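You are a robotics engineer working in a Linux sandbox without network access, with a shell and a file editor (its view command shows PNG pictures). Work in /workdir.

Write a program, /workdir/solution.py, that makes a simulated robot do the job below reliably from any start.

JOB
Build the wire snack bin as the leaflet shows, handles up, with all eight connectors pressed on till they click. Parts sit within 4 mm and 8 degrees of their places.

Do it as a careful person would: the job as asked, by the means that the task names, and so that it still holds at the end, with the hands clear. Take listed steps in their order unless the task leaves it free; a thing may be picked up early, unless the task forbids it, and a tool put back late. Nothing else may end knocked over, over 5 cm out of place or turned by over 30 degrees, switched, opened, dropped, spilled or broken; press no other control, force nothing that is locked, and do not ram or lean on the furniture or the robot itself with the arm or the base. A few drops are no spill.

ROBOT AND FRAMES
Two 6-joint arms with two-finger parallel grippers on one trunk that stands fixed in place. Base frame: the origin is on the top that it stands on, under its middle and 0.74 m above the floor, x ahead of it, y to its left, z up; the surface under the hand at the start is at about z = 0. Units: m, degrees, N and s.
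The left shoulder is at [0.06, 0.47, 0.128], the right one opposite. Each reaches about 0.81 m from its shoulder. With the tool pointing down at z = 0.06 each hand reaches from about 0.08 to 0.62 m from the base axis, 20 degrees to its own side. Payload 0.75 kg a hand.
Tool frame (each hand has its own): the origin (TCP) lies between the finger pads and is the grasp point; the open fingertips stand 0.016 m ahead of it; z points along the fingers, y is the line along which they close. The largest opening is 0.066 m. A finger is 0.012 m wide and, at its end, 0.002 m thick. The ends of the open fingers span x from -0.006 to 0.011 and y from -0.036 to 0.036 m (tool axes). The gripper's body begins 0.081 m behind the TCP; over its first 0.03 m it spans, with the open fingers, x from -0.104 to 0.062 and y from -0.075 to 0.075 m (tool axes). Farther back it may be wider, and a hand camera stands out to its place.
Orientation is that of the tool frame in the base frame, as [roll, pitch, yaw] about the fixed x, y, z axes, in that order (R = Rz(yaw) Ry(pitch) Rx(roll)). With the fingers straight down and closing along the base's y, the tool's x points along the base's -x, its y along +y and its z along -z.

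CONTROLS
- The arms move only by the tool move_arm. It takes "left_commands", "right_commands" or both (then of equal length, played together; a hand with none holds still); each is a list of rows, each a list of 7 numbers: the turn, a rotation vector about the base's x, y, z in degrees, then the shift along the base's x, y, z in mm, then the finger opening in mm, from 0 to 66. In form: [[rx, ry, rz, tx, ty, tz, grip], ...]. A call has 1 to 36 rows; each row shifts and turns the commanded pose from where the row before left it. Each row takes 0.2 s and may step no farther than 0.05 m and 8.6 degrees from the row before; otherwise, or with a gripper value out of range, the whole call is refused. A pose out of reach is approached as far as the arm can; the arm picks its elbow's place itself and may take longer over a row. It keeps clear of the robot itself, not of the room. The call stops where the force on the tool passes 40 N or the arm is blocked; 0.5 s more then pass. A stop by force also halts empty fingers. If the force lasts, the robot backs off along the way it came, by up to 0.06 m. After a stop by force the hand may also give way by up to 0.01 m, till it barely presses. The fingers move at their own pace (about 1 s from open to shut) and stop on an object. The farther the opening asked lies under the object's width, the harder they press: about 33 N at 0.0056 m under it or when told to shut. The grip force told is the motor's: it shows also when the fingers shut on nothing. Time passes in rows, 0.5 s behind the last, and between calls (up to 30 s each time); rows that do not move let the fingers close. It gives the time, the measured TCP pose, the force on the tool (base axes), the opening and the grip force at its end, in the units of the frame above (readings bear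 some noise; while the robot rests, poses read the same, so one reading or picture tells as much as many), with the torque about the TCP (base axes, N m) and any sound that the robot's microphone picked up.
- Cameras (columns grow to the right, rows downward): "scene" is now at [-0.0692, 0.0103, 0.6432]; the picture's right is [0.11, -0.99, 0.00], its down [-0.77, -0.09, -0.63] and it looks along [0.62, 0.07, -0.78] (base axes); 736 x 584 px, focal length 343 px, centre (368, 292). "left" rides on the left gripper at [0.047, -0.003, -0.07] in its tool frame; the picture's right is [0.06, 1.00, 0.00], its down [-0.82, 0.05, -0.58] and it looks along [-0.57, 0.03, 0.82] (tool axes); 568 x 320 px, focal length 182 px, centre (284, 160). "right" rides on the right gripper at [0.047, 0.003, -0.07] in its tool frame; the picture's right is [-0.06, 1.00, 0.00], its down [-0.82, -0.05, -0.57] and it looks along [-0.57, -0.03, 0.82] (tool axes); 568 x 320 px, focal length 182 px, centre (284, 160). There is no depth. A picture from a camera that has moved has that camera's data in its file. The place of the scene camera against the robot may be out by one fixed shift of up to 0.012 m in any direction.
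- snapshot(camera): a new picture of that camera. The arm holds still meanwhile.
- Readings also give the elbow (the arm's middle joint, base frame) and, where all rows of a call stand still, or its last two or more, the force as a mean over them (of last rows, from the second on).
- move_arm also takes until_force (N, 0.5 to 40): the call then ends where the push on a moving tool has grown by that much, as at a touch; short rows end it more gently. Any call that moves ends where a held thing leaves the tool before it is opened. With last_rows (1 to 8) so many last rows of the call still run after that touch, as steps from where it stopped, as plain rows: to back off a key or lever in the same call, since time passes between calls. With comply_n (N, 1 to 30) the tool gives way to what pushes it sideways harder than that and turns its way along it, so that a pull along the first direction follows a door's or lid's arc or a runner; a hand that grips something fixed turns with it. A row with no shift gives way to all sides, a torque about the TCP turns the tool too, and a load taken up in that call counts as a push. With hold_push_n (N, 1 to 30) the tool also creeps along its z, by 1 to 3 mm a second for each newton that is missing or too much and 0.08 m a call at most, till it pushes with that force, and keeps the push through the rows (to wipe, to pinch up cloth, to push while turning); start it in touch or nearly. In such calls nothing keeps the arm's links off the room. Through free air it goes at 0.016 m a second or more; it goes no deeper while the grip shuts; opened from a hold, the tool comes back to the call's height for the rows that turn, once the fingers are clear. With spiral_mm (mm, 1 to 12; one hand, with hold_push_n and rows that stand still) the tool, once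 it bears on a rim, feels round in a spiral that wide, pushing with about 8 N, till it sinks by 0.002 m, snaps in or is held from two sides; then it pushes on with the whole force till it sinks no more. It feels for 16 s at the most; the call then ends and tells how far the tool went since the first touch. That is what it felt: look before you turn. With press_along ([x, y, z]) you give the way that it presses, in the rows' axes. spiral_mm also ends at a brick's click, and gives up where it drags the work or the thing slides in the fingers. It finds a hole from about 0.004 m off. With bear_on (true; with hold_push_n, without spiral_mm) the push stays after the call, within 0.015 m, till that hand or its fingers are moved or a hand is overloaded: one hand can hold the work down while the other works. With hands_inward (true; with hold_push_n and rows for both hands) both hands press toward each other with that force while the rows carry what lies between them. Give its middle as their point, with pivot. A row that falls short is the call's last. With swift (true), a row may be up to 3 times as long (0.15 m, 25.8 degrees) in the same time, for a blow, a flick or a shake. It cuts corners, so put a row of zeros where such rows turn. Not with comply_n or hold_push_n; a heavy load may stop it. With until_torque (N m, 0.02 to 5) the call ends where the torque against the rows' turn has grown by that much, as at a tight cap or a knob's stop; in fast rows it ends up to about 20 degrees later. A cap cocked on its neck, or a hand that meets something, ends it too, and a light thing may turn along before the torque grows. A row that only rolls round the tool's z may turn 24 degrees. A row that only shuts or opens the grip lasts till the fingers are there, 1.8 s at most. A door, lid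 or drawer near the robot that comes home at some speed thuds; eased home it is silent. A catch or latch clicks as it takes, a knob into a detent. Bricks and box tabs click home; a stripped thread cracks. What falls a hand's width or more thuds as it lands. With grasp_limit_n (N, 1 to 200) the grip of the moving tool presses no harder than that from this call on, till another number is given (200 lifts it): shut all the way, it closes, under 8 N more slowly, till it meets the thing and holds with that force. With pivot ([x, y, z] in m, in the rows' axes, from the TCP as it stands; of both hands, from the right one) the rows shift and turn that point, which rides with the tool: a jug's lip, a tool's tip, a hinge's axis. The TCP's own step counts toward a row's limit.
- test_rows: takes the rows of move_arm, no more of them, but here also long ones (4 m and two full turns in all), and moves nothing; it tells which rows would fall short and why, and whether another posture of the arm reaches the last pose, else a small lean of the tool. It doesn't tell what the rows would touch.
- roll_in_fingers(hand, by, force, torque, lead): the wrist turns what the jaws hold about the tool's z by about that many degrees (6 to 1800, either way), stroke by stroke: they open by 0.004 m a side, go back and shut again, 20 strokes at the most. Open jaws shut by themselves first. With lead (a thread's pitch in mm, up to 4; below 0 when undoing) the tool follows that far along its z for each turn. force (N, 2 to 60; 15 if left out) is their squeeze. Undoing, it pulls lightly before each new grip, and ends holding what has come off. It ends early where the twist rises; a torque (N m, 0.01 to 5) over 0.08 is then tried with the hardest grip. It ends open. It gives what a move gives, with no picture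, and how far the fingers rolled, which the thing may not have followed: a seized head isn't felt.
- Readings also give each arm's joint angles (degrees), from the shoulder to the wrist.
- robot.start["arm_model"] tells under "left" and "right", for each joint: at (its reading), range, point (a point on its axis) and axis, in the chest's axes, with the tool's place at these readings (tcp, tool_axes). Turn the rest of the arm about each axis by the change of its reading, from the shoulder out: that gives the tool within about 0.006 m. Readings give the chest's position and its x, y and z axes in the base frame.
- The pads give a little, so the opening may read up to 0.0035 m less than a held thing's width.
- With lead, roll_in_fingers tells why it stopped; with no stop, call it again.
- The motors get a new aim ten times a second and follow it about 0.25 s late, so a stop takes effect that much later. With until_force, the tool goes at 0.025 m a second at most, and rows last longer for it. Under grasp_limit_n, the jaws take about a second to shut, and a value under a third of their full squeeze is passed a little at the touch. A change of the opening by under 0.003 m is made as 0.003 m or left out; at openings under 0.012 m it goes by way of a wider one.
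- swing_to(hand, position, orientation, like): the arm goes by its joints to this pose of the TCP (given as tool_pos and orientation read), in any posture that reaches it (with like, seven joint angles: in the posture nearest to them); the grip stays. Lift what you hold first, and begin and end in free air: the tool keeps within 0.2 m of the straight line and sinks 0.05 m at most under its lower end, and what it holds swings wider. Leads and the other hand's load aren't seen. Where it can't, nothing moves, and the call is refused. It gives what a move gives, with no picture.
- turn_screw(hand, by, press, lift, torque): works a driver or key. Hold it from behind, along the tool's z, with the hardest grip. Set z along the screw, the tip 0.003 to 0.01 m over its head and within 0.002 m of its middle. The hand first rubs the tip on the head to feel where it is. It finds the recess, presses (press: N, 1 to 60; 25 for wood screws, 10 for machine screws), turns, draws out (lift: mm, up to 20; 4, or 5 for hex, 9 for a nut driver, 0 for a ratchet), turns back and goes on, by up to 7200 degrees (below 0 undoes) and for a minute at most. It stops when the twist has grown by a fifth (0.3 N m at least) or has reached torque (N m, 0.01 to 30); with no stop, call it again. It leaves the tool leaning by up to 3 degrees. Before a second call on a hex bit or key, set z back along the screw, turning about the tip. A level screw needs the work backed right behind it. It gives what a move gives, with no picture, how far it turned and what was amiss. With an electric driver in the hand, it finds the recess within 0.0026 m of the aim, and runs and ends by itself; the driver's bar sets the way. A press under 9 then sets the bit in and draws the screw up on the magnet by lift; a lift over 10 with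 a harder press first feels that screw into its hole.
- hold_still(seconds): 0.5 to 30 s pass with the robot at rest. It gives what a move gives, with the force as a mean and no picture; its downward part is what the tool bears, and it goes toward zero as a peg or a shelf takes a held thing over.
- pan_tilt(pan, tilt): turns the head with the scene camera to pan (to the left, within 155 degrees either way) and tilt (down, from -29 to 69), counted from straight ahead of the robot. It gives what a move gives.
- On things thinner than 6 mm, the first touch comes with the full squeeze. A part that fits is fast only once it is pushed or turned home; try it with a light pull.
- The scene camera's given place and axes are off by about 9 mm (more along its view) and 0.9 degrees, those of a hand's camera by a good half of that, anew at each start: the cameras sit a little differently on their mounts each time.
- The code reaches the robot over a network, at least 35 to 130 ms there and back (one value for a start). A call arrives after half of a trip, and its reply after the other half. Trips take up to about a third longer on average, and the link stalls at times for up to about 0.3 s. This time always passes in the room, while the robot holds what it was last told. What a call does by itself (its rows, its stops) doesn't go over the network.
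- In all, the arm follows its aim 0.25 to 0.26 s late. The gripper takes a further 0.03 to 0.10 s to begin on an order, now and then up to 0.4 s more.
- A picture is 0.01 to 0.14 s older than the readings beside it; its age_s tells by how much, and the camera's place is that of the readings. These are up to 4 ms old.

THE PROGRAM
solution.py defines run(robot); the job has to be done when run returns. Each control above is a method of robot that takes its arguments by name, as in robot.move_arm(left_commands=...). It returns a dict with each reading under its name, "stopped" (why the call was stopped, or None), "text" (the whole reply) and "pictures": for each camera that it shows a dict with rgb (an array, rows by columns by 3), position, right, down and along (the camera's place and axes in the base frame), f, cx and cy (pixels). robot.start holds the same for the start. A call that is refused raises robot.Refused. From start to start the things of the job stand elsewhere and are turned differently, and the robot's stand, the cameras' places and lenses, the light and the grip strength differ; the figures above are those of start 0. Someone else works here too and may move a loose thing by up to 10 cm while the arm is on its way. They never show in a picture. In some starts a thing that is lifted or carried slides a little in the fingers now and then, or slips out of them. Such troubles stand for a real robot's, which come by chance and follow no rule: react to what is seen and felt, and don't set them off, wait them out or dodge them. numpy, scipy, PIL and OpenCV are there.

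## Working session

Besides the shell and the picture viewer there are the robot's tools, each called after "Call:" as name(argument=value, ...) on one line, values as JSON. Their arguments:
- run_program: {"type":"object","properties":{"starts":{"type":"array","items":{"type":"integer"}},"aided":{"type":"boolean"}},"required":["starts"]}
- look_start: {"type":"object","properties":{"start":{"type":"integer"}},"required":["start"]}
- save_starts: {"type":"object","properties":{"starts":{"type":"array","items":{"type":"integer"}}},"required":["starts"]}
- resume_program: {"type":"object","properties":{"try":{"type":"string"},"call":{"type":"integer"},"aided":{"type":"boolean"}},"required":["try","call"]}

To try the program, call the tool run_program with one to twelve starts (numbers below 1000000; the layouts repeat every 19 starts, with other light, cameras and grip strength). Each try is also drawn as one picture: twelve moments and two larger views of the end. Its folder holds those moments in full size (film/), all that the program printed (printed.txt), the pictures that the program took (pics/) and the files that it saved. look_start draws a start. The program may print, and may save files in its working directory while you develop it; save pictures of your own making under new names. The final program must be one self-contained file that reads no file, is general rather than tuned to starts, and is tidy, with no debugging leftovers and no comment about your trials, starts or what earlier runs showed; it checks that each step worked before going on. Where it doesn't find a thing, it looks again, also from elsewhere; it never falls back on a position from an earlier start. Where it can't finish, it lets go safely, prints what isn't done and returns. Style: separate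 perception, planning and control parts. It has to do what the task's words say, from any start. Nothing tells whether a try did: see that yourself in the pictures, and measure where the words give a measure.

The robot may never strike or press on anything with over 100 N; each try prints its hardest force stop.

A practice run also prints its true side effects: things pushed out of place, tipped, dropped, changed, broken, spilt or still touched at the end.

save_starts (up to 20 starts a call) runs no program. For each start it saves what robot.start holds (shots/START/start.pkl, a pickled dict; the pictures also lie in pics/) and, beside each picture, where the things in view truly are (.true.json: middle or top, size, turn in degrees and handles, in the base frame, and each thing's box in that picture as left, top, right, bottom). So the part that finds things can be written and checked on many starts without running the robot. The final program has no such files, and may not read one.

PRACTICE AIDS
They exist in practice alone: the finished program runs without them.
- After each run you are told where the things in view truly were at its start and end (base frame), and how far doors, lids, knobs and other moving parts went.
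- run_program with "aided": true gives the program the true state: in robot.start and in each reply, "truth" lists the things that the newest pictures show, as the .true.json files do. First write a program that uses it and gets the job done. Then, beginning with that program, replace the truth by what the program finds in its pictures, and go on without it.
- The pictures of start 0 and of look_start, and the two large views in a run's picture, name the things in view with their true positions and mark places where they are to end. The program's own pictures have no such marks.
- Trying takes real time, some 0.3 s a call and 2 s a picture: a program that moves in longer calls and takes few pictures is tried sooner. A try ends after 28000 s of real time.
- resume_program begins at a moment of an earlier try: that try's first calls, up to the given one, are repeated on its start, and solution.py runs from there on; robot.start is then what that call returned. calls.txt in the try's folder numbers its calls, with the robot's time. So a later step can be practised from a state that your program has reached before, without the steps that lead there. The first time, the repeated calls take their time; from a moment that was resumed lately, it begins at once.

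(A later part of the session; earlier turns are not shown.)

```bash
cd /workdir && cat src/00_head* src/10_geometry* src/20_arm* src/25_parts*
```

```text
"""Builds the wire snack bin."""

from collections import Counter
from copy import copy
from dataclasses import dataclass
from functools import partial
from itertools import product

import cv2
import numpy as np
from scipy.optimize import nnls
from scipy.spatial.distance import cdist
from scipy.spatial.transform import Rotation
# ---------------------------------------------------------------------------
# Geometry (metres and radians; a pose is a 4 x 4 matrix in the base frame)
# ---------------------------------------------------------------------------

DEG = np.pi / 180
UP = np.array([0.0, 0.0, 1.0])


def turn(axis, angle):
    """Rotation matrices about the x, y or z axis (0, 1, 2), for one angle or many."""
    angle = np.asarray(angle, float)
    i, j = (axis + 1) % 3, (axis + 2) % 3
    R = np.zeros(angle.shape + (3, 3))
    R[..., axis, axis] = 1
    R[..., i, i] = R[..., j, j] = np.cos(angle)
    R[..., j, i] = np.sin(angle)
    R[..., i, j] = -R[..., j, i]
    return R


def rotation(vector):
    return Rotation.from_rotvec(vector).as_matrix()


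def rotvec(R):
    return Rotation.from_matrix(R).as_rotvec()


def pose(R=np.eye(3), t=(0, 0, 0)):
    R, t = np.asarray(R, float), np.asarray(t, float)
    T = np.zeros(np.broadcast_shapes(R.shape[:-2], t.shape[:-1]) + (4, 4))
    T[..., :3, :3], T[..., :3, 3], T[..., 3, 3] = R, t, 1
    return T


def flat(x, y, yaw, z=0.0):
    """Pose of an upright thing."""
    return pose(turn(2, yaw), np.stack(np.broadcast_arrays(x, y, z), -1))


def shift(x=0.0, y=0.0, z=0.0):
    return pose(t=(x, y, z))


def inv(T):
    return np.linalg.inv(T)


def place(T, points):
    """Points (n, 3) carried by one pose or by many."""
    return points @ np.swapaxes(T[..., :3, :3], -1, -2) + T[..., None, :3, 3]


def yaw_of(T):
    return np.arctan2(T[..., 1, 0], T[..., 0, 0])


def lean_of(T):
    return np.arccos(np.clip(T[..., 2, 2], -1, 1))


def levelled(T, z=0.0):
    return flat(T[0, 3], T[1, 3], yaw_of(T), z)


def wrap(angle, period=2 * np.pi):
    return (angle + period / 2) % period - period / 2


def gap(A, B):
    """Turn (about its own origin) and shift that take pose A to pose B."""
    return np.concatenate([rotvec(B[..., :3, :3] @ np.swapaxes(A[..., :3, :3], -1, -2)),
                           B[..., :3, 3] - A[..., :3, 3]], -1)


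def near(A, B, degrees, millimetres):
    way = gap(A, B)
    return norm(way[:3]) < degrees * DEG and norm(way[3:]) < millimetres / 1000


def nudged(T, step):
    return pose(rotation(step[..., :3]) @ T[..., :3, :3], T[..., :3, 3] + step[..., 3:])


def norm(v):
    return np.linalg.norm(v, axis=-1)


def grid(*axes):
    """All combinations of the values, one row each."""
    return np.stack(np.meshgrid(*axes, indexing="ij"), -1).reshape(-1, len(axes))


def span(reach, step):
    return np.arange(-reach, reach + step / 2, step)


def leeway(turns, shifts, axes=np.eye(3)):
    """Information matrix of a pose that may be off by so many degrees and mm along the axes."""
    blocks = np.kron(np.eye(2), axes)
    spread = np.r_[np.ones(3) * turns * DEG, np.ones(3) * shifts / 1000]
    return blocks @ np.diag(spread ** -2.0) @ blocks.T


def about(information, lever):
    """An information matrix that holds for a point at `lever` from a pose, for the pose itself."""
    carry = np.eye(6)
    carry[3:, :3] = np.cross(lever, np.eye(3))
    return carry.T @ information @ carry


def scatter(T, information, count):
    """The pose, and others that are as far from it as its leeway makes likely."""
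    steps = np.random.default_rng(0).multivariate_normal(np.zeros(6), inv(information), count)
    return [T, *(nudged(T, step) for step in steps)]


def pointing(heading, tilt):
    """Tool axes with the fingers down, tipped by `tilt` toward `heading`; the camera is below."""
    return turn(2, heading) @ turn(1, np.pi - np.asarray(tilt))


class Arm:
    """Kinematics of one arm: as the motors read it, and as it truly is after calibration."""

    # joint offsets (6), give under gravity (2), tilt (2) and shift (3) of its foot,
    # turn (3) and shift (3) of its camera: how large each may be
    SPREAD = np.r_[np.array([1.0, 1.0, 1.0, 3.0, 2.5, 2.0]) * DEG, [0.08 * DEG] * 2,
                   [0.5 * DEG] * 2, [0.004] * 3, [0.7 * DEG] * 3, [0.005] * 3]
    WEIGHTS = np.array([8.0, 5.0, 3.5, 6.0])  # N: upper arm, two halves of the forearm, hand
    LIVE = [0, 1, 3, 4, 5, 6]  # the readings list a joint that this arm lacks

    def __init__(self, start, side):
        model = start["arm_model"][side]
        points = np.array(model["point"])[self.LIVE] + start["chest position"]
        self.side = side
        self.shoulder = points[1]
        up = np.sign(model["axis"][0][2])
        self.signs = np.array([up, 1, 1, up, 1, up])
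        self.limits = np.sort(np.array(model["range"])[self.LIVE] * self.signs[:, None]) * DEG
        at = np.array(model["at"])[self.LIVE] * self.signs * DEG
        upper = (points[2] - points[1]) @ turn(2, at[0]) @ turn(1, at[1])
        self.upper = np.round(upper, 2) * [1, 0, 1]
        self.fore = round(norm(points[4] - points[2]), 2)
        self.hand = round(norm(np.array(model["tcp"]) + start["chest position"] - points[4]), 2)
        self.told_mount = inv(self.read_tool(start)) @ camera_pose(start["pictures"][side])
        self.mount_count = 1
        self.errors = np.zeros(len(self.SPREAD))

    def read_tool(self, reply):
        angles = reply[self.side + "_orientation"]
        return pose(Rotation.from_euler("xyz", angles, degrees=True).as_matrix(),
                    reply[self.side + "_tool_pos"])

    def read_joints(self, reply):
        """The rounded joint readings, refined by the reading of the tool's pose."""
        q = np.array(reply[self.side + "_joint angles"])[self.LIVE] * self.signs * DEG
        T = self.chain(q)[0]
        slope = self.jacobian(q, T[:3, 3])
        weighed = slope.T @ leeway(0.06, 0.2)
        return q + np.linalg.solve(weighed @ slope + np.eye(6) / (0.03 * DEG) ** 2,
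                                   weighed @ gap(T, self.read_tool(reply)))

    def chain(self, q):
        """Ideal tool pose, and a point on and the axis of each joint."""
        q = np.asarray(q)
        waist = turn(2, q[..., 0])
        fore = waist @ turn(1, q[..., 1] + q[..., 2])
        rolled = fore @ turn(2, q[..., 3])
        R = rolled @ turn(1, q[..., 4]) @ turn(2, q[..., 5])
        elbow = self.shoulder + waist @ turn(1, q[..., 1]) @ self.upper
        wrist = elbow + self.fore * fore[..., 2]
        root = np.broadcast_to(self.shoulder, elbow.shape)
        points = np.stack([root, root, elbow, wrist, wrist, wrist], -2)
        axes = np.stack([waist[..., 2], waist[..., 1], waist[..., 1], fore[..., 2],
                         rolled[..., 1], R[..., 2]], -2)
        return pose(R, wrist + self.hand * R[..., 2]), points, axes

    def solve(self, T, near=None):
        """Ideal joint angles for tool poses, and by how much (rad) they stay inside the limits."""
        d = T[..., :3, 3] - self.hand * T[..., :3, 2] - self.shoulder
        a, b, far = norm(self.upper), self.fore, norm(d)
        crook = np.arctan2(self.upper[0], self.upper[2])
        cosine = (far ** 2 - a * a - b * b) / (2 * a * b)
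        bend = np.arccos(np.clip(cosine, -1, 1))
        q0 = np.arctan2(d[..., 1], d[..., 0])
        q1 = (np.arctan2(norm(d[..., :2]), d[..., 2]) - crook
              - np.arctan2(b * np.sin(bend), a + b * np.cos(bend)))
        q2 = bend + crook
        W = np.swapaxes(turn(2, q0) @ turn(1, q1 + q2), -1, -2) @ T[..., :3, :3]
        q = np.stack([q0, q1, q2, np.arctan2(W[..., 1, 2], W[..., 0, 2]),
                      np.arccos(np.clip(W[..., 2, 2], -1, 1)),
                      np.arctan2(W[..., 2, 1], -W[..., 2, 0])], -1)
        if near is not None:
            q = near + wrap(q - near)
        room = np.minimum(q - self.limits[:, 0], self.limits[:, 1] - q).min(-1)
        stretch = np.where(cosine > 1, 1 - cosine, bend) - 8 * DEG
        return q, np.minimum(room, np.minimum(stretch, q[..., 4] - 10 * DEG))

    def jacobian(self, q, point):
        """Turn and shift of a point that rides on the tool, for each joint (6 x 6)."""
        _, points, axes = self.chain(q)
        return np.c_[axes, np.cross(axes, point - points)].T

    def gravity(self, q):
        """Torque of the arm's own weight on its shoulder and elbow."""
        T, points, axes = self.chain(q)
        root, elbow, wrist = points[..., 1, :], points[..., 2, :], points[..., 3, :]
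        centres = np.stack([0.3 * root + 0.7 * elbow, 0.7 * elbow + 0.3 * wrist,
                            0.2 * elbow + 0.8 * wrist, 0.55 * wrist + 0.45 * T[..., :3, 3]], -2)
        out = (centres * np.cross(axes[..., 1, :], UP)[..., None, :]).sum(-1)
        outs = (points[..., 1:3, :] * np.cross(axes[..., 1, :], UP)[..., None, :]).sum(-1)
        return np.stack([(out - outs[..., :1]) @ self.WEIGHTS,
                         (out - outs[..., 1:])[..., 1:] @ self.WEIGHTS[1:]], -1)

    def _bent(self, q, errors):
        bent = np.zeros(np.shape(q)) + errors[:6]
        bent[..., 1:3] += errors[6:8] * (self.gravity(q) - [6.0, 3.0])
        return bent

    def _footing(self, errors):
        R = turn(0, errors[8]) @ turn(1, errors[9])
        return pose(R, self.shoulder - R @ self.shoulder + errors[10:13])

    def tool(self, q, errors=None):
        """True tool pose at these readings."""
        errors = self.errors if errors is None else errors
        return self._footing(errors) @ self.chain(q + self._bent(q, errors))[0]

    def mount(self, errors=None):
        """True camera pose in the tool frame."""
        return nudged(self.told_mount, (self.errors if errors is None else errors)[13:])

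    def note_mount(self, tool, camera):
        """Averages the noise out of the told place of the camera on the hand."""
        self.mount_count += 1
        self.told_mount = nudged(self.told_mount,
                                 gap(self.told_mount, inv(tool) @ camera) / self.mount_count)

    def camera(self, told, errors=None):
        """True camera pose for the one that is told with a picture."""
        return self.tool(self.solve(told @ inv(self.told_mount))[0], errors) @ self.mount(errors)

    def joints(self, T, near=None):
        """Readings that put the true tool at T, and their room to the limits."""
        q, room = self.solve(inv(self._footing(self.errors)) @ T, near)
        q = q - self._bent(q, self.errors)
        inside = np.minimum(q - self.limits[:, 0], self.limits[:, 1] - q).min(-1)
        return q, np.minimum(room, np.minimum(inside, q[..., 2] - 20 * DEG))


class Mast:
    """The scene camera, whose told pose is off by a fixed turn and shift."""

    SPREAD = np.r_[[0.7 * DEG] * 3, [0.008] * 3]

    def __init__(self):
        self.errors = np.zeros(6)

    def camera(self, told, errors=None):
        return nudged(told, self.errors if errors is None else errors)


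def camera_pose(picture):
    axes = np.array([picture["right"], picture["down"], picture["along"]]).T
    return pose(Rotation.from_matrix(axes).as_matrix(), picture["position"])


# ---------------------------------------------------------------------------
# The kit and the hand (each part's frame lies in the middle of its underside)
# ---------------------------------------------------------------------------

STUDS = np.array([[0.11, 0.075, 0], [-0.11, 0.075, 0], [-0.11, -0.075, 0], [0.11, -0.075, 0]])
RADIUS = 0.018  # of the connectors and of the discs under the studs
DISC_HEIGHT = 0.006
STUD_HEIGHT = 0.016
WIRE = 0.002  # radius of the panels' frames, and half the width of the slots
TRAY = (0.27, 0.21, 0.011)
TRAY_FLOOR = 0.004
LEAFLET = (0.193, 0.42, 0.265)  # its board rises from the +x edge of its plate and leans back
LEAFLET_LEAN = 30 * DEG


@dataclass(frozen=True)
class Kind:
    name: str
    length: float
    height: float
    seat: float  # how high its underside sits in the finished bin
    engaged: float  # how far above that it first meets the parts below it
    slots: tuple = ()  # of a connector: the heights between which their sides run straight
    rim: float = 0.0  # of a connector: the height of its cylinder
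    handle: float = 0.0  # of a panel: how far it rises above the top edge

    @property
    def opening(self):
        return 0.048 if self.slots else 0.03

    @property
    def backed(self):
        """In the tool frame: where the hand waits and looks before it grips such a part."""
        return shift(z=-0.045 if self.slots else -0.07)

    @property
    def turns(self):
        """The turns that leave it looking the same."""
        return flat(0, 0, np.arange(0, 360, 90 if self.slots else 180) * DEG)


FOOT = Kind("foot connector", 2 * RADIUS, 0.035, DISC_HEIGHT, 0.01, (0.014, 0.030), rim=0.035)
TOP = Kind("top connector", 2 * RADIUS, 0.030, 0.112, 0.023, (0.005, 0.021), rim=0.0265)
LONG = Kind("long panel", 0.214, 0.115, 0.02, 0.021, handle=0.023)
SHORT = Kind("short panel", 0.144, 0.115, 0.02, 0.021)
# The leaflet's steps. Connector n sits over stud n; wall n runs from stud n to the next.
STEPS = (FOOT, (0, 1, 2, 3)), (LONG, (0, 2)), (SHORT, (1, 3)), (TOP, (0, 1, 2, 3))


def seat_of(kind, index):
    """A part's place in the frame of the floor panel. A wall's y axis points out of the bin."""
    if kind.slots:
        return shift(*STUDS[index, :2], kind.seat)
    middle = (STUDS[index] + STUDS[(index + 1) % 4]) / 2
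    return flat(*middle[:2], index * np.pi / 2, kind.seat)


@dataclass(eq=False)
class Part:
    kind: Kind
    pose: np.ndarray
    home: np.ndarray = None  # of a part in a hand: where it was taken from


WIDEST = 0.066
# Balls (x, y, z, radius) in the tool frame; a finger's y counts outward from its pad.
FINGER_BALLS = np.array([
    [-1, 1, 14, 2], [6, 1, 14, 2], [-3, 4, 4, 4], [8, 4, 4, 4], [-5, 7, -8, 7], [10, 7, -8, 7],
    [-7, 12, -24, 11], [13, 12, -24, 11], [-10, 15, -44, 14], [20, 15, -44, 14],
    [-6, 14, -64, 14], [16, 14, -64, 14]]) / 1000
BODY_BALLS = np.array(
    [[x, y, -88, 17] for x in (-6, 16) for y in (-62, -31, 0, 31, 62)]
    + [[52, 0, -82, 14], [-82, -8, -116, 26], [-82, 8, -116, 26], [-45, 0, -122, 22],
       [0, 0, -120, 36], [0, 0, -160, 40], [0, 0, -200, 45]]) / 1000


def both_fingers(rows, opening):
    """Rows (x, y, z, ...) of one finger, set at this opening and mirrored for the other."""
    one = np.array(rows, float)
    one[:, 1] += opening / 2
    other = one.copy()
    other[:, 1] *= -1
    return one, other
```

```bash
cd /workdir && cat src/30_vision* src/32_fingers* src/33_plan* src/34_floor* src/36_conn* src/37_panels*
```

```text
# ---------------------------------------------------------------------------
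# Perception: laying line models of known parts over pictures
# ---------------------------------------------------------------------------

DARK_EDGE, ANY_EDGE = 0.0, -1.0  # a mark is one of these, or a dark wire of a given radius
GLARE = 0.45  # pixels by which the bright side of an edge spreads over the dark one


class View:
    """One picture, the true pose of its camera, and the pixels that the own hand hides."""

    def __init__(self, picture, name):
        self.name = name
        self.rgb = picture["rgb"].astype(np.float32)
        self.grey = self.rgb @ np.float32([0.5, 0.4, 0.1])
        self.focal = picture["f"]
        self.centre = np.array([picture["cx"], picture["cy"]]) - 0.5
        self.told = self.camera = camera_pose(picture)
        self.hidden = np.zeros(self.grey.shape, bool)

    @property
    def eye(self):
        return self.camera[:3, 3]

    def project(self, points):
        local = (points - self.eye) @ self.camera[:3, :3]
        depth = np.maximum(local[..., 2], 1e-3)
        return self.centre + self.focal * local[..., :2] / depth[..., None], depth

    def ray(self, pixels):
        flat_part = (np.asarray(pixels, float) - self.centre) / self.focal
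        return np.insert(flat_part, 2, 1.0, axis=-1) @ self.camera[:3, :3].T

    def at_height(self, pixels, z):
        ray = self.ray(pixels)
        return self.eye + ray * ((z - self.eye[2]) / ray[..., 2])[..., None]

    def shows(self, pixels):
        rows, columns = self.hidden.shape
        u, v = np.moveaxis(np.rint(np.clip(pixels, -1, 1e4)).astype(int), -1, 0)
        inside = (u >= 2) & (u < columns - 2) & (v >= 2) & (v < rows - 2)
        return inside & ~self.hidden[np.clip(v, 0, rows - 1), np.clip(u, 0, columns - 1)]


def sample(image, pixels):
    """Image values at an array of pixel positions of any shape."""
    spots = np.asarray(pixels, np.float32).reshape(-1, 2)
    padded = np.pad(spots, ((0, -len(spots) % 1024), (0, 0))).reshape(-1, 1024, 2)
    values = cv2.remap(image, padded, None, cv2.INTER_LINEAR, borderMode=cv2.BORDER_REPLICATE)
    values = values.reshape((-1,) + image.shape[2:])[:len(spots)]
    return values.reshape(pixels.shape[:-1] + image.shape[2:])


def marks(points, along, outward, kind):
    """Rows of a line model: point, direction of the line, its outer side, kind of mark."""
    points = np.asarray(points, float).reshape(-1, 3)
    return np.c_[points, np.broadcast_to(along, points.shape),
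                 np.broadcast_to(outward, points.shape), np.full(len(points), kind)]


def line(a, b, kind, outward=(0, 0, 0), step=0.005):
    a, b = np.array(a, float), np.array(b, float)
    count = max(2, int(norm(b - a) / step))
    return marks(a + np.outer((np.arange(count) + 0.5) / count, b - a), (b - a) / norm(b - a),
                 outward, kind)


def spokes(count):
    angles = np.arange(count) * 2 * np.pi / count
    return np.c_[np.cos(angles), np.sin(angles), np.zeros(count)]


def rim(eye, centre, radius, height, kind, count=40):
    """The round parts of the outline of an upright cylinder, seen from above."""
    out = spokes(count)
    points = centre + radius * out
    points[((eye - points) * out).sum(1) < 0, 2] += height
    return marks(points, np.cross(UP, out), out, kind)


def carried(T, model):
    R = T[:3, :3].T
    return np.c_[place(T, model[:, :3]), model[:, 3:6] @ R, model[:, 6:9] @ R, model[:, 9]]


def follow_marks(view, model, reach):
    """Seeks each mark across its line: that direction, the pixel found, weight, in sight."""
    pixels, depth = view.project(model[:, :3])
    along = view.project(model[:, :3] + 1e-4 * model[:, 3:6])[0] - pixels
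    along /= norm(along)[:, None] + 1e-12
    across = along[:, ::-1] * [-1, 1]
    outward = view.project(model[:, :3] + 1e-4 * model[:, 6:9])[0] - pixels
    across[(outward * across).sum(1) < 0] *= -1
    offsets = span(reach, 0.5)
    track = pixels[:, None] + offsets[:, None] * across[:, None]

    def beside(image, rows, distance):
        spots = track[rows] + (np.reshape(distance, (-1, 1)) * across[rows])[:, None]
        return sum(sample(image, spots + k * along[rows, None]) for k in (-1, 0, 1)) / 3

    response = np.zeros(track.shape[:2])
    rows = model[:, 9] > 0
    if rows.any():
        half = np.maximum(model[rows, 9] * view.focal / depth[rows], 0.5)
        a, b = beside(view.grey, rows, -half - 1.2), beside(view.grey, rows, half + 1.2)
        core = (beside(view.grey, rows, -0.6 * half) + beside(view.grey, rows, 0.6 * half)) / 2
        response[rows] = ((a + b) / 2 - core - 0.25 * abs(a - b)) / ((a + b) / 2 + 10)
        response[rows] /= np.clip(3 * half - 0.5, 1, 4)[:, None]  # thick wires have to be darker
    rows = model[:, 9] == DARK_EDGE
    if rows.any():
        a, b = beside(view.grey, rows, -0.8), beside(view.grey, rows, 0.8)
        response[rows] = (b - a) / (b.max(1, keepdims=True) + 10)
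    rows = model[:, 9] == ANY_EDGE
    if rows.any():
        a, b = beside(view.rgb, rows, -0.8), beside(view.rgb, rows, 0.8)
        response[rows] = norm(b - a) / (np.maximum(a, b).max((1, 2))[:, None] + 10)
    best = np.argmax((response * np.exp(-0.25 * (offsets / reach) ** 2))[:, 1:-1], 1) + 1
    a, b, c = (response[np.arange(len(model)), best + k] for k in (-1, 0, 1))
    offset = offsets[best] + np.clip(0.25 * (a - c) / np.minimum(a - 2 * b + c, -1e-6), -0.5, 0.5)
    found = pixels + (offset + GLARE * (model[:, 9] == DARK_EDGE))[:, None] * across
    seen = view.shows(pixels) & view.shows(found) & (depth > 0.015)
    return across, found, np.clip((b - 0.04) / 0.15, 0, 1) * (b >= a) * (b >= c) * seen, seen


@dataclass
class Match:
    pose: np.ndarray
    information: np.ndarray
    count: int  # marks that lie on their lines in the pictures
    share: float  # of the marks in sight


def match(views, shape, guess, prior, reaches, start=None, noise=0.4):
    """Refines the pose of a shape (a function from the eye's place to a line model)."""
    T = guess if start is None else start
    for reach in reaches:
        found = []
        for view in views:
            model = shape((view.eye - T[:3, 3]) @ T[:3, :3])
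            found.append((view, model[:, :3], *follow_marks(view, carried(T, model), reach)))
        for tolerance in np.array([0.3, 0.15, 0.15]) * reach:
            information, pull, count = prior.copy(), -prior @ gap(guess, T), 0
            for view, points, across, pixels, weight, _ in found:
                arms = points @ T[:3, :3].T
                now, depth = view.project(arms + T[:3, 3])
                miss = ((pixels - now) * across).sum(1)
                slope = np.c_[across * view.focal, -(across * (now - view.centre)).sum(1)]
                slope = slope / depth[:, None] @ view.camera[:3, :3].T
                slope = np.c_[np.cross(arms, slope), slope]
                trust = weight / (1 + (miss / tolerance) ** 2) / noise ** 2
                information += (slope * trust[:, None]).T @ slope
                pull += slope.T @ (trust * miss)
                count += int(((weight > 0.15) & (abs(miss) < 0.7)).sum())
            T = nudged(T, np.linalg.solve(information, pull))
    return Match(T, information, count, count / max(sum(f[-1].sum() for f in found), 1))


def best_match(views, shape, guess, prior, reaches, starts):
    """The best of the matches that begin at several poses."""
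    return max((match(views, shape, guess, prior, reaches, start) for start in starts),
               key=lambda found: found.share * np.sqrt(found.count))
# The inner and the upper edge of a finger as its camera sees them, and what else it covers.
FINGER_EDGES = np.array([[-1.4, 0.0, 16], [-21.8, 5.6, -40], [8.2, 1.6, 16], [13.8, 13.8, -12]]) / 1000
FINGER_COVER = np.array([[8.2, 0, 16], [-1.4, 0, 16], [-34, 9, -72], [16.2, 19, -24],
                         [26, 5, -42], [26, 30, -42], [30, 30, -62], [30, 6, -62]]) / 1000


def match_fingers(view, mount, opening):
    """The tool frame in a hand camera's picture, for a rough pose of the camera on the hand."""
    model = []
    for side, (a, b, c, d) in zip((1, -1), both_fingers(FINGER_EDGES, opening)):
        model += [line(a, b, DARK_EDGE, (-1, -side, 0), 0.003),
                  line(c, d, DARK_EDGE, (1, side, 0), 0.002)]
    view = copy(view)
    view.camera, view.hidden = mount, np.zeros_like(view.hidden)
    return match([view], lambda eye: np.vstack(model), np.eye(4), leeway(1, 6),
                 (30, 20, 12, 6, 3, 2))


def hide_fingers(view, tool, opening):
    cover = np.zeros(view.hidden.shape, np.uint8)
    for points in both_fingers(FINGER_COVER, opening):
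        pixels = np.clip(view.project(place(tool, points))[0], -3000, 3000).astype(np.int32)
        cv2.fillConvexPoly(cover, cv2.convexHull(pixels), 1)
    view.hidden = cv2.dilate(cover, np.ones((7, 7))) > 0


def hide_balls(view, centres, radii):
    cover = view.hidden.astype(np.uint8)
    pixels, depth = view.project(centres)
    sizes = view.focal * radii * norm(centres - view.eye) / depth ** 2
    for pixel, size in zip(pixels[depth > 1.5 * radii], sizes[depth > 1.5 * radii]):
        cv2.circle(cover, np.rint(pixel).astype(int), int(size + 1), 1, -1)
    view.hidden = cover > 0
class PlanView:
    """A picture laid on a level plane, to seek flat patterns in; its rows run along x."""

    def __init__(self, view, centre, reach, half, z, cell):
        self.steps = span(round(half / cell) * cell, cell)
        steps = span(reach + half, cell)
        self.points = grid(centre[0] + steps, centre[1] + steps, z).reshape(len(steps), -1, 3)
        pixels, depth = view.project(self.points)
        self.seen = view.shows(pixels) & (depth > 0.01)
        self.rgb = sample(view.rgb, pixels) * self.seen[..., None]

    def seek(self, image, pattern, yaws):
        """Where the pattern (inner and outer weights at local points) fits best at each yaw."""
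        size, found = len(self.steps), []
        for yaw in yaws:
            local = grid(self.steps, self.steps) @ turn(2, yaw)[:2, :2]
            inner, outer = pattern(local.reshape(size, size, 2))
            weights = inner / inner.sum() - 1.3 * outer / outer.sum()
            score = cv2.matchTemplate(np.float32(image), np.float32(weights), cv2.TM_CCORR)
            i, j = np.unravel_index(score.argmax(), score.shape)
            found.append((score[i, j], *self.points[i + size // 2, j + size // 2, :2], yaw))
        return [flat(*row[1:]) for row in sorted(found, reverse=True)]


LYING_FLAT = leeway([0.2, 0.2, 5], [15, 15, 1])


def find_rectangle(view, size, centre, reach, yaws, sides=4):
    """A pale tray or plate on the wood; with three sides, the one toward +x may be hidden."""
    half = np.array(size[:2]) / 2
    plan = PlanView(view, centre, reach, norm(half) + 0.03, size[2], 0.005)
    blue = plan.rgb[..., 2] / (plan.rgb[..., 0] + 1)
    wood = np.percentile(blue[plan.seen], 30)
    pale = np.clip((blue - wood) / (0.9 - wood) * 2 - 1, -1, 1) * (plan.rgb[..., 0] > 70)

    def pattern(local):
        out = (abs(local) - half).max(-1)
        counts = (local[..., 0] < 0.5 * half[0]) | (sides == 4)
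        return 1.0 * ((out < 0) & (out > -0.025) & counts), 1.0 * ((out > 0) & (out < 0.025) & counts)

    corners = np.c_[half * [[1, 1], [-1, 1], [-1, -1], [1, -1]], np.full(4, size[2])]
    model = np.vstack([line(corners[i], corners[(i + 1) % 4], ANY_EDGE, step=0.01)
                       for i in range(sides)])
    found = match([view], lambda eye: model, plan.seek(pale, pattern, yaws)[0], LYING_FLAT, (4, 3, 2))
    return levelled(found.pose) if found.share > 0.35 else None
def floor_shape(eye, feet=(), mesh=True):
    """Line model of the floor panel: discs (some with feet on), frame and, if asked, mesh."""
    model = []
    for corner, stud in enumerate(STUDS):
        disc = rim(eye, stud, RADIUS, DISC_HEIGHT, DARK_EDGE)
        outer = (abs(disc[:, :2]) > abs(stud[:2]) + 0.002).any(1)
        model.append(disc[outer & ((disc[:, 2] == 0) | (corner not in feet))])
    for s in (-1, 1):
        model.append(line([-0.088, s * 0.07265, 0.0035], [0.088, s * 0.07265, 0.0035], WIRE))
        model.append(line([s * 0.10775, -0.053, 0.0035], [s * 0.10775, 0.053, 0.0035], WIRE))
    if mesh:
        pitch = np.array([0.0144, 0.0146, 1])
        model.append(marks(grid(span(6.5, 1), span(4.5, 1), 0.004) * pitch, (0, 1, 0), 0, 0.0007))
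        model.append(marks(grid(span(7, 1), span(4, 1), 0.004) * pitch, (1, 0, 0), 0, 0.0007))
    model = np.vstack(model)
    model = model[norm(abs(model[:, :2]) - STUDS[0, :2]) > RADIUS - 0.0005]
    for corner in feet:
        model = model[~behind(eye, model[:, :3], STUDS[corner], DISC_HEIGHT + FOOT.height)]
    return model


def behind(eye, points, centre, height):
    """Which low points a connector standing at `centre` hides from an eye above."""
    run = (eye - points)[:, :2] * (height / max(eye[2], height))
    along = np.clip(((centre - points)[:, :2] * run).sum(1) / (run ** 2).sum(1), 0, 1)
    return (along > 0) & (norm((points - centre)[:, :2] + along[:, None] * run) < RADIUS + 0.001)


def floor_pattern(local):
    to_disc = norm(abs(local) - STUDS[0, :2]) - RADIUS
    to_frame = (abs(local) - STUDS[0, :2]).max(-1)
    outside = np.minimum(to_disc, to_frame)
    return (1.0 * (to_disc < 0) + (abs(to_frame + 0.002) < 0.003) + 0.1 * (to_frame < 0),
            1.0 * ((outside > 0.003) & (outside < 0.012)))


def seek_floor(view, centre, reach, yaws):
    """Rough poses of the floor panel within `reach` of a point, the likeliest first."""
    plan = PlanView(view, centre, reach, 0.165, 0.004, 0.003)
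    red = plan.rgb[..., 0]
    around = cv2.morphologyEx(red, cv2.MORPH_CLOSE, np.ones((19, 19)))
    dark = np.minimum((around - red) / (around + 20), 0.5) * plan.seen
    return plan.seek(cv2.GaussianBlur(dark, (0, 0), 0.8), floor_pattern, yaws)


def match_floor(view, guesses, prior, feet=()):
    """The floor panel's pose in a hand camera's picture, or None where no guess leads to it."""
    best = None
    for guess in guesses:
        for reaches in (4, 3, 2), (12, 8, 5, 3, 2):
            outline = match([view], partial(floor_shape, feet=feet, mesh=False), guess, prior, reaches)
            found = match([view], partial(floor_shape, feet=feet), guess, prior, (2, 1.5),
                          outline.pose)
            if outline.count > 50 and outline.share > 0.7 and found.share > 0.7:
                best = found if best is None or found.count > best.count else best
    return best
def connector_outline(kind, eye):
    """Line model of a connector's rims and sides, whatever its turn about its axis."""
    edge = DARK_EDGE if kind is FOOT else ANY_EDGE
    out = spokes(48)
    facing = out @ eye > RADIUS
    model = [marks(RADIUS * out[rows] + z * UP, np.cross(UP, out[rows]), out[rows], edge)
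             for rows, z in ((facing, 0), (~facing | (kind is TOP), kind.rim))]
    away = norm(eye[:2])
    if away > 1.5 * RADIUS:
        for angle in np.arctan2(eye[1], eye[0]) + np.array([-1, 1]) * np.arccos(RADIUS / away):
            side = turn(2, angle)[:, 0]
            model.append(line(RADIUS * side + 0.003 * UP, RADIUS * side + (kind.rim - 0.003) * UP,
                              edge, side, 0.003))
    return np.vstack(model)


def slot_edges(kind, eye):
    """Line model of the mouths of those slots that face the eye."""
    model = [np.zeros((0, 10))]
    for angle, way in product(np.arange(4) * np.pi / 2, (-1, 1)):
        out, round_it, _ = turn(2, angle + way * WIRE / RADIUS).T
        sight = eye - RADIUS * out - np.mean(kind.slots) * UP
        if sight @ out > max(0.25 * norm(sight[:2]), 0.12 * norm(sight)):
            a, b = (RADIUS * out + z * UP for z in np.add(kind.slots, [0.002, -0.002]))
            model.append(line(a, b, DARK_EDGE if kind is FOOT else ANY_EDGE, way * round_it, 0.0015))
    return np.vstack(model)


def connector_shape(kind, eye):
    outline = connector_outline(kind, eye)
    notched = (abs(outline[:, :2]).min(1) < 0.0055) & (outline[:, 2] == kind.rim * (kind is FOOT))
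    return np.vstack([outline[~notched], slot_edges(kind, eye)])


def slot_yaw(views, kind, T):
    """The turn about its axis that lays a connector's slots best on edges, and how well."""
    yaws, scores = span(45, 2)[1:] * DEG, []
    for yaw in yaws:
        turned, total, count = T @ flat(0, 0, yaw), 0, 4
        for view in views:
            model = slot_edges(kind, (view.eye - T[:3, 3]) @ turned[:3, :3])
            if len(model):
                _, _, weight, seen = follow_marks(view, carried(turned, model), 1.5)
                total, count = total + weight.sum(), count + seen.sum()
        scores.append(total / count)
    scores = np.array(scores)
    scores = (2 * scores + np.roll(scores, 1) + np.roll(scores, -1)) / 4
    return yaws[scores.argmax()], scores.max() - np.median(scores)


def seek_connectors(views, spots):
    """Those spots where the pictures that show them have the outline of an upright connector."""
    total, seen = np.zeros((2, len(spots))), np.zeros(len(spots))
    for view in views:
        image = cv2.GaussianBlur(np.log(view.rgb + 20), (0, 0), 1.0)
        slopes = [cv2.Sobel(image, cv2.CV_32F, *order) / 8 for order in ((1, 0), (0, 1))]
        rows = np.flatnonzero(view.shows(view.project(spots + 0.016 * UP)[0]))
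        seen[rows] += 1
        for (k, kind), out in product(enumerate((FOOT, TOP)), spokes(20)):
            points = spots[rows] + RADIUS * out
            points[:, 2] += kind.rim * ((view.eye - points) @ out < 0)
            pixels = view.project(points)[0]
            along = view.project(points + 0.001 * np.cross(UP, out))[0] - pixels
            along /= norm(along)[:, None] + 1e-9
            du, dv = (sample(slope, pixels) for slope in slopes)
            across = norm(du * along[:, 1:] - dv * along[:, :1])
            lengthwise = norm(du * along[:, :1] + dv * along[:, 1:])
            total[k, rows] += np.tanh((across - lengthwise) / 0.04) * view.shows(pixels) / 20
    score, found = total.max(0) / (seen + 0.5), []
    while score.max() > 0.2 and len(found) < 20:
        found.append(spots[score.argmax()])
        score[norm(spots - found[-1]) < 1.6 * RADIUS] = 0
    return [flat(x, y, 0, z) for x, y, z in found]


def connector_kind(views, T):
    """A foot is black and a top connector grey, against what lies around it."""
    ratios = []
    for view in views:
        top, around = (view.project(place(T, spokes(16) * radius + z * UP))[0]
                       for radius, z in ((0.011, 0.029), (0.035, 0)))
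        if view.shows(top).all():
            ratios.append(np.median(sample(view.grey, top))
                          / np.percentile(sample(view.grey, around), 80))
    return FOOT if ratios and min(ratios) < 0.36 else TOP


def match_connector(views, kind, guess, prior, tries=0):
    """A connector's pose, or None."""
    found = best_match(views, partial(connector_outline, kind), guess, prior, (5, 3, 2),
                       scatter(guess, prior, tries))
    if found.share < 0.45:
        return None
    yaw, contrast = slot_yaw(views, kind, found.pose)
    spin = flat(0, 0, yaw)
    found = match(views, partial(connector_shape, kind), guess @ spin, prior, (2, 2),
                  found.pose @ spin)
    return found if contrast > 0.12 and found.count > 25 and found.share > 0.6 else None
def panel_outline(kind, eye):
    """Line model of a wall panel seen nearly edge-on, when it looks like one dark band."""
    half, top = kind.length / 2 - WIRE, kind.height - WIRE
    corners = np.array([[-half, 0, WIRE], [half, 0, WIRE], [half, 0, top], [-half, 0, top]])
    model = [np.zeros((0, 10))]
    for a, b, side in ((corners[i - 1], corners[i], side) for i in range(4) for side in (-1, 1)):
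        out = side * np.cross(b - a, eye - a)
        out /= norm(out) + 1e-12
        if ((corners - eye) @ out / norm(corners - eye) < 0.5 * WIRE / norm(a - eye)).all():
            edge = line(a + WIRE * out, b + WIRE * out, DARK_EDGE, out)
            model.append(edge[(abs(edge[:, 0]) > 0.04) | (edge[:, 2] < 0.05) | (kind.handle == 0)])
    return np.vstack(model)


def panel_shape(kind, eye, mesh=True):
    """Line model of a wall panel: frame, handle and, if the eye sees its face, mesh."""
    half, top = kind.length / 2 - WIRE, kind.height - WIRE
    facing = abs(eye[1]) / norm(eye - [0, 0, top / 2])
    if facing < 0.15:
        return panel_outline(kind, eye)
    model = [line((-half + 0.003, 0, z), (half - 0.003, 0, z), WIRE) for z in (WIRE, top)]
    model += [line((x, 0, 0.005), (x, 0, top - 0.003), WIRE, step=0.004) for x in (-half, half)]
    if kind.handle:
        bar = top + kind.handle
        model += [line((x, 0, top + 0.004), (x, 0, bar - 0.007), WIRE, step=0.003) for x in (-0.03, 0.03)]
        model.append(line((-0.022, 0, bar), (0.022, 0, bar), WIRE, step=0.004))
    if mesh and facing > 0.35:
        xs, zs = np.linspace(-half, half, 2 * round(half / 0.007) + 1), np.linspace(WIRE, top, 17)
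        model.append(marks(grid(xs[2:-1:2], 0, zs[1::2]), UP, 0, 0.0007))
        model.append(marks(grid(xs[1::2], 0, zs[2:-1:2]), (1, 0, 0), 0, 0.0007))
    return np.vstack(model)


def match_panel(views, kind, guess, prior, starts, reaches=(5, 3, 2)):
    """The best fit of a wall panel near a guess, out of several starting poses."""
    frame = best_match(views, partial(panel_shape, kind, mesh=False), guess, prior, reaches, starts)
    found = match(views, partial(panel_shape, kind), guess, prior, (2, 1.5), frame.pose)
    found.share = frame.share
    return found


def seek_panels(views, rack):
    """The panels that stand in the rack's clips, the surest first."""
    fits = []
    for kind, offset in product((LONG, SHORT), span(0.088, 0.008)):
        guess = rack @ shift(0, offset, TRAY_FLOOR)
        prior = leeway([2, 0.4, 1], [3, 5, 2], guess[:3, :3])
        starts = [guess @ pose(turn(0, lean)) for lean in (-2 * DEG, 2 * DEG)]
        fits.append((match_panel(views, kind, guess, prior, starts), kind))
    panels = []
    for found, kind in sorted(fits, key=lambda fit: (0.35 - fit[0].share) * (fit[1].length + 0.12)):
        if found.share > 0.48 and all(norm(gap(found.pose, p.pose)[3:]) > 0.03 for p in panels):
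            panels.append(Part(kind, found.pose))
    return panels
```

```bash
cd /workdir && cat src/40_* src/45_* src/60_*
```

```text
class Calibration:
    """Fits the errors of the arms and cameras to all sightings of the floor panel and fingers."""

    UNMODELLED = np.linalg.inv(leeway(0.07, 0.3))
    AT_ODDS = 50  # a rise in the squared misfit that noise does not explain

    def __init__(self, rigs):
        self.rigs = rigs
        self.stands = np.zeros((0, 3))  # x, y and yaw of each place where the panel has lain
        self.sightings = []
        self.fingers = {}
        self.cost = 0.0

    def _weight(self, found):
        return np.linalg.cholesky(np.linalg.inv(np.linalg.inv(found.information)
                                                + self.UNMODELLED)).T

    def add_fingers(self, name, mount, found):
        self.fingers[name] = inv(mount) @ found.pose, self._weight(found)
        self._accept(*self._fit(self.sightings, self.stands))

    def add_floor(self, name, view, found, moved):
        """Takes in a sighting and gives the panel's pose, or None if the sighting cannot be true."""
        elsewhere = np.vstack([self.stands, [*found.pose[:2, 3], yaw_of(found.pose)]])
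        for stands in [elsewhere] if moved or not self.sightings else [self.stands, elsewhere]:
            sightings = self.sightings + [(name, view.told, inv(view.camera) @ found.pose,
                                           self._weight(found), len(stands) - 1)]
            values, cost = self._fit(sightings, stands)
            if cost < self.cost + self.AT_ODDS:
                self.sightings = sightings
                self._accept(values, cost)
                return flat(*self.stands[-1])
        return None

    def _split(self, values):
        *errors, stands = np.split(values, np.cumsum([len(r.SPREAD) for r in self.rigs.values()]))
        return dict(zip(self.rigs, errors)), stands.reshape(-1, 3)

    def _accept(self, values, cost):
        errors, self.stands = self._split(values)
        self.cost = cost
        for name, rig in self.rigs.items():
            rig.errors = errors[name]

    def _fit(self, sightings, stands):
        stacks = {name: [np.array(column) for column in zip(*(s[1:] for s in sightings
                                                              if s[0] == name))]
                  for name in self.rigs if any(s[0] == name for s in sightings)}
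        spread = np.concatenate([rig.SPREAD for rig in self.rigs.values()])

        def misses(values):
            errors, places = self._split(values)
            parts = [values[:len(spread)] / spread]
            for name, (told, seen, weight, stand) in stacks.items():
                floors = self.rigs[name].camera(told, errors[name]) @ seen
                parts.append((weight @ gap(flat(*places[stand].T), floors)[..., None]).ravel())
            for name, (seen, weight) in self.fingers.items():
                parts.append(weight @ gap(np.eye(4), self.rigs[name].mount(errors[name]) @ seen))
            return np.concatenate(parts)

        values = np.concatenate([rig.errors for rig in self.rigs.values()] + [stands.ravel()])
        for _ in range(3):
            miss = misses(values)
            slope = np.array([misses(values + step) - miss for step in 1e-6 * np.eye(len(values))])
            step = np.linalg.lstsq(slope.T / 1e-6, -miss, rcond=None)[0]
            values = values + step
            if abs(step).max() < 0.003:
                break
        return values, (misses(values) ** 2).sum()
class Eyes:
    """Takes pictures and keeps the cameras' calibration and the room's model up to date."""

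    ROUGH, FINE = leeway(4, 20), leeway([0.7, 0.7, 2], [6, 6, 3])
    STANDING = leeway([0.4, 0.4, 3], [6, 6, 2.5])

    def __init__(self, robot, hands, room):
        self.robot, self.room = robot, room
        self.hands = {hand.side: hand for hand in hands}
        self.rigs = {"scene": Mast(), **{hand.side: hand.arm for hand in hands}}
        self.calibration = Calibration(self.rigs)

    def snap(self, name):
        picture = self.robot.snapshot(camera=name)["pictures"][name]
        if name in self.hands:
            self.rigs[name].note_mount(self.hands[name].read_pose, camera_pose(picture))
        return self.posed(View(picture, name))

    def posed(self, view):
        """Brings a picture's camera pose and finger mask up to the newest calibration."""
        rig = self.rigs[view.name]
        view.camera = rig.camera(view.told)
        if view.name in self.hands:
            hide_fingers(view, view.camera @ inv(rig.mount()), self.hands[view.name].width)
        for name, hand in self.hands.items():
            if name != view.name:
                hide_balls(view, *arm_balls(hand.arm, hand.q, hand_balls(hand.width)))
        return view

    def sight_fingers(self, view):
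        mount = self.rigs[view.name].mount()
        found = match_fingers(view, mount, self.hands[view.name].width)
        if found.share > 0.85 and view.name not in self.calibration.fingers:
            self.calibration.add_fingers(view.name, mount, found)
            self.posed(view)

    def sight_fixtures(self, view):
        """The leaflet and the trays in a scene picture; says whether all are known by now."""
        room = self.room
        for name, found in (
                ("leaflet", find_rectangle(view, (*LEAFLET[:2], 0.002), (0.2, 0), 0.22,
                                           span(40, 4) * DEG, sides=3)),
                ("tray", find_rectangle(view, TRAY, (0.55, 0.38), 0.18, span(88, 4) * DEG)),
                ("rack", find_rectangle(view, TRAY, (0.52, -0.22), 0.18, span(88, 4) * DEG))):
            if found is not None:
                setattr(room, name, found)
        return all(T is not None for T in (room.leaflet, room.tray, room.rack))

    def _like_before(self, T):
        """The panel looks the same after a half turn; its corners keep their numbers."""
        before = self.room.floor
        if before is not None and abs(wrap(yaw_of(T) - yaw_of(before))) > np.pi / 2:
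            return T @ flat(0, 0, np.pi)
        return T

    def sight_floor(self, view, rough=False):
        """Finds the floor panel in a picture, near its last place or else farther off."""
        room, feet, whole, view = self.room, self.room.fitted(FOOT), view, copy(view)
        for hand in self.hands.values():
            if hand.load and hand.load.kind.slots:
                balls = part_balls(hand.load.kind, hand.tool @ hand.load.pose)
                hide_balls(view, balls[:, :3], balls[:, 3])
        if view.name == "scene":
            guess = self._like_before(seek_floor(view, (0.52, 0.05), 0.25, span(88, 4) * DEG)[0])
            found = match([view], partial(floor_shape, feet=feet, mesh=False), guess,
                          leeway(1, 10), (4, 3, 2, 2))
            found = found if found.share > 0.7 else None
        else:
            found = None if rough else match_floor(view, [room.floor], self.FINE, feet)
            if found is None:
                guesses = seek_floor(view, room.floor[:2, 3], 0.13,
                                     yaw_of(room.floor) + span(45, 3) * DEG)
                found = match_floor(view, guesses[:3], self.ROUGH if rough else self.FINE, feet)
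        floor = found and self.calibration.add_floor(view.name, view, found, room.touched)
        if floor is None:
            return False
        room.floor, room.touched = floor, False
        self.posed(whole)
        return True

    def sight_connectors(self, views):
        """Lists the loose connectors anew from several pictures of the tray and its surroundings."""
        room, found = self.room, []
        for guess in seek_connectors(views, room.free_spots()):
            kind = connector_kind(views, guess)
            fit = match_connector(views, kind, guess, self.STANDING)
            if fit and all(norm(gap(fit.pose, p.pose)[3:]) > 1.5 * RADIUS for _, p in found):
                found.append((fit.share, Part(kind, fit.pose)))
        found.sort(key=lambda entry: -entry[0])
        room.loose = [part for part in room.loose if not part.kind.slots]
        for kind in FOOT, TOP:
            room.loose += [part for _, part in found if part.kind is kind][:4 - len(room.fitted(kind))]

    def sight_connector(self, view, part):
        """Measures a loose connector afresh; says whether it is still where it was."""
        found = match_connector([view], part.kind, part.pose, self.STANDING, 20)
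        if found:
            part.pose = levelled(found.pose, found.pose[2, 3])
        return bool(found)

    def sight_held_connector(self, view):
        hand = self.hands[view.name]
        tool = view.camera @ inv(hand.arm.mount())
        level = turn(2, yaw_of(tool))
        prior = leeway([1, 3, 3], [2.5, 0.5, 2.5], level)
        found = match_connector([view], hand.load.kind, tool @ hand.load.pose, prior, 40)
        if found:
            hand.load.pose = inv(tool) @ found.pose
        return bool(found)

    def sight_panels(self, views):
        """Lists the panels in the rack anew."""
        room, found = self.room, seek_panels(views, self.room.rack)
        room.loose = [part for part in room.loose if part.kind.slots]
        for kind in LONG, SHORT:
            room.loose += [part for part in found if part.kind is kind][:2 - len(room.fitted(kind))]

    def sight_panel(self, views, part):
        """Measures a panel in the rack afresh; says whether it is still where it was."""
        prior = leeway([1, 0.2, 0.5], [0.5, 2, 0.3], part.pose[:3, :3])
        found = match_panel(views, part.kind, part.pose, prior, scatter(part.pose, prior, 8))
        if found.share > 0.55:
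            part.pose = found.pose
        return found.share > 0.55

    def sight_held_panel(self, views, hand):
        """Measures how a panel hangs in the fingers, where it may have swung in its own plane."""
        guess = hand.tool @ hand.load.pose
        prior = about(leeway([1.5, 5, 1], [4, 1, 4], guess[:3, :3]), (hand.tool - guess)[:3, 3])
        found = match_panel(views, hand.load.kind, guess, prior, scatter(guess, prior, 40))
        if found.share > 0.55:
            hand.load.pose = inv(hand.tool) @ found.pose
        return found.share > 0.55

    def sight_wall(self, views, part):
        """Measures a panel that stands in the feet, in the frame of the floor panel."""
        guess = self.room.floor @ part.pose
        prior = leeway([2, 2, 1], [2, 1.5, 5], guess[:3, :3])
        found = match_panel(views, part.kind, guess, prior, scatter(guess, prior, 30))
        if found.share > 0.55:
            part.pose = inv(self.room.floor) @ found.pose
        return found.share > 0.55
# ---------------------------------------------------------------------------
# Control
# ---------------------------------------------------------------------------


class Trouble(Exception):
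    """A step did not work out."""


class OutOfReach(Trouble):
    """The left arm cannot get at a seat from where the bin stands."""


class Hand:
    """Moves one arm to true poses, making up for the play that friction gives its joints."""

    PLAY = np.array([0.08, 1.15, 0.3, 0.05, 0.1, 0.05]) * DEG
    DOUBT = np.array([0.06, 0.5, 0.17, 0.15, 0.13, 0.1]) * DEG  # of a step that turns a joint back
    STIFFNESS = np.array([5.0, 6.0, 5.0, 2.3, 2.3, 1.0]) / DEG  # N m / rad

    def __init__(self, robot, side):
        self.robot, self.side = robot, side
        self.arm = Arm(robot.start, side)
        self.opening = WIDEST
        self.load = None  # the part in the fingers, posed in the tool frame
        self.clicked = False
        self._note(robot.start)
        self.aim = self.q.copy()
        self.slack = np.zeros(6)  # the way in which each joint was last driven

    def _note(self, reply):
        self.q = self.arm.read_joints(reply)
        self.read_pose = self.arm.read_tool(reply)
        self.width = reply[self.side + "_width"]
        self.force = np.array(reply[self.side + "_ft_force"])
        self.clicked |= any(sound in str(reply.get("heard")) for sound in ("snap", "click"))

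    @property
    def tool(self):
        return self.arm.tool(self.q)

    @property
    def holds(self):
        """Whether the fingers are shut on something as thick as their load."""
        return self.opening == 0 and self.width > (0.025 if self.load.kind.slots else WIRE)

    @property
    def balls(self):
        return hand_balls(max(self.width, self.opening), self.load)

    def send(self, aims, **options):
        """Runs the motors' aim through these joint angles; says whether nothing stopped it."""
        chain = [self.aim]
        for aim in aims:
            step = gap(*self.arm.chain(np.array([chain[-1], aim]))[0])
            count = 1 + int(max(norm(step[:3]) / (6.5 * DEG), norm(step[3:]) / 0.035,
                                abs(aim - chain[-1]).max() / (6 * DEG)))
            chain.extend(np.linspace(chain[-1], aim, count + 1)[1:])
        for first in range(0, len(chain) - 1, 36):
            part = np.array(chain[first:first + 37])
            poses = self.arm.chain(part)[0]
            steps = gap(poses[:-1], poses[1:])
            rows = np.c_[steps[:, :3] / DEG, steps[:, 3:] * 1000,
                         np.full(len(steps), self.opening * 1000)]
            reply = self.robot.move_arm(**{self.side + "_commands": rows.tolist()}, **options)
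            self._note(reply)
            self.aim = part[-1]
            if "commanded pose is now the measured one" in reply["text"] or reply["stopped"]:
                self.aim, self.slack = self.q.copy(), np.zeros(6)
                return False
        return True

    def follow(self, path, **options):
        """Leads the joints through these readings."""
        sag = self.aim - self.q - self.slack * self.PLAY
        aims, last = [], self.q
        for q in path:
            slack = np.where(abs(q - last) > 0.01 * DEG, np.sign(q - last), self.slack)
            if (slack != self.slack).any() and abs(q - last).max() > 2 * DEG:
                aims.append(last + sag + slack * self.PLAY)
            aims.append(q + sag + slack * self.PLAY)
            last, self.slack = q, slack
        return self.send(aims, **options)

    def glide(self, target, step=0.01, **options):
        """Moves the tool along a straight line."""
        way = gap(self.tool, target)
        count = 1 + int(max(norm(way[3:]) / step, norm(way[:3]) / (4 * DEG)))
        poses = nudged(self.tool, np.outer(np.arange(1, count + 1) / count, way))
        path, room = self.arm.joints(poses, self.q)
        if room[-1] < min(-2 * DEG, room[0]):
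            raise Trouble("a straight move leads out of reach")
        return self.follow(path, **options)

    def miss(self, target, point):
        """The turn to the target pose, and the shift that this means for a point on the tool."""
        way = gap(self.tool, target)
        return np.r_[way[:3], way[3:] + np.cross(way[:3], point - self.tool[:3, 3])]

    def nudge(self, target, point, weights):
        """One small step toward a pose; it turns a joint back only where that pays."""
        slope = weights[:, None] * self.arm.jacobian(self.q, point)
        wish = weights * self.miss(target, point) * [0.75, 0.75, 0.75, 0.75, 0.75, 1]
        doubts = (norm(slope.T) * self.DOUBT) ** 2
        best, step = np.inf, None
        for signs in product((1, -1), repeat=6):
            sizes, rest = nnls(slope * signs, wish)
            cost = rest ** 2 + doubts[(signs != self.slack) & (sizes > 0)].sum()
            if cost < best:
                best, step = cost, sizes * signs
        return self.follow([self.q + step])

    def push(self, force, target, point):
        """Makes a tool that is held up press down harder by this force, and keeps it on its line."""
        slope = self.arm.jacobian(self.q, point)
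        mend = np.linalg.solve(slope, self.miss(target, point) * [0.6, 0.6, 1, 0.6, 0.6, 0])
        return self.send([self.aim + mend - force * slope[5] / self.STIFFNESS])

    def grip(self, opening):
        self.opening = opening
        self.send([self.aim])
```

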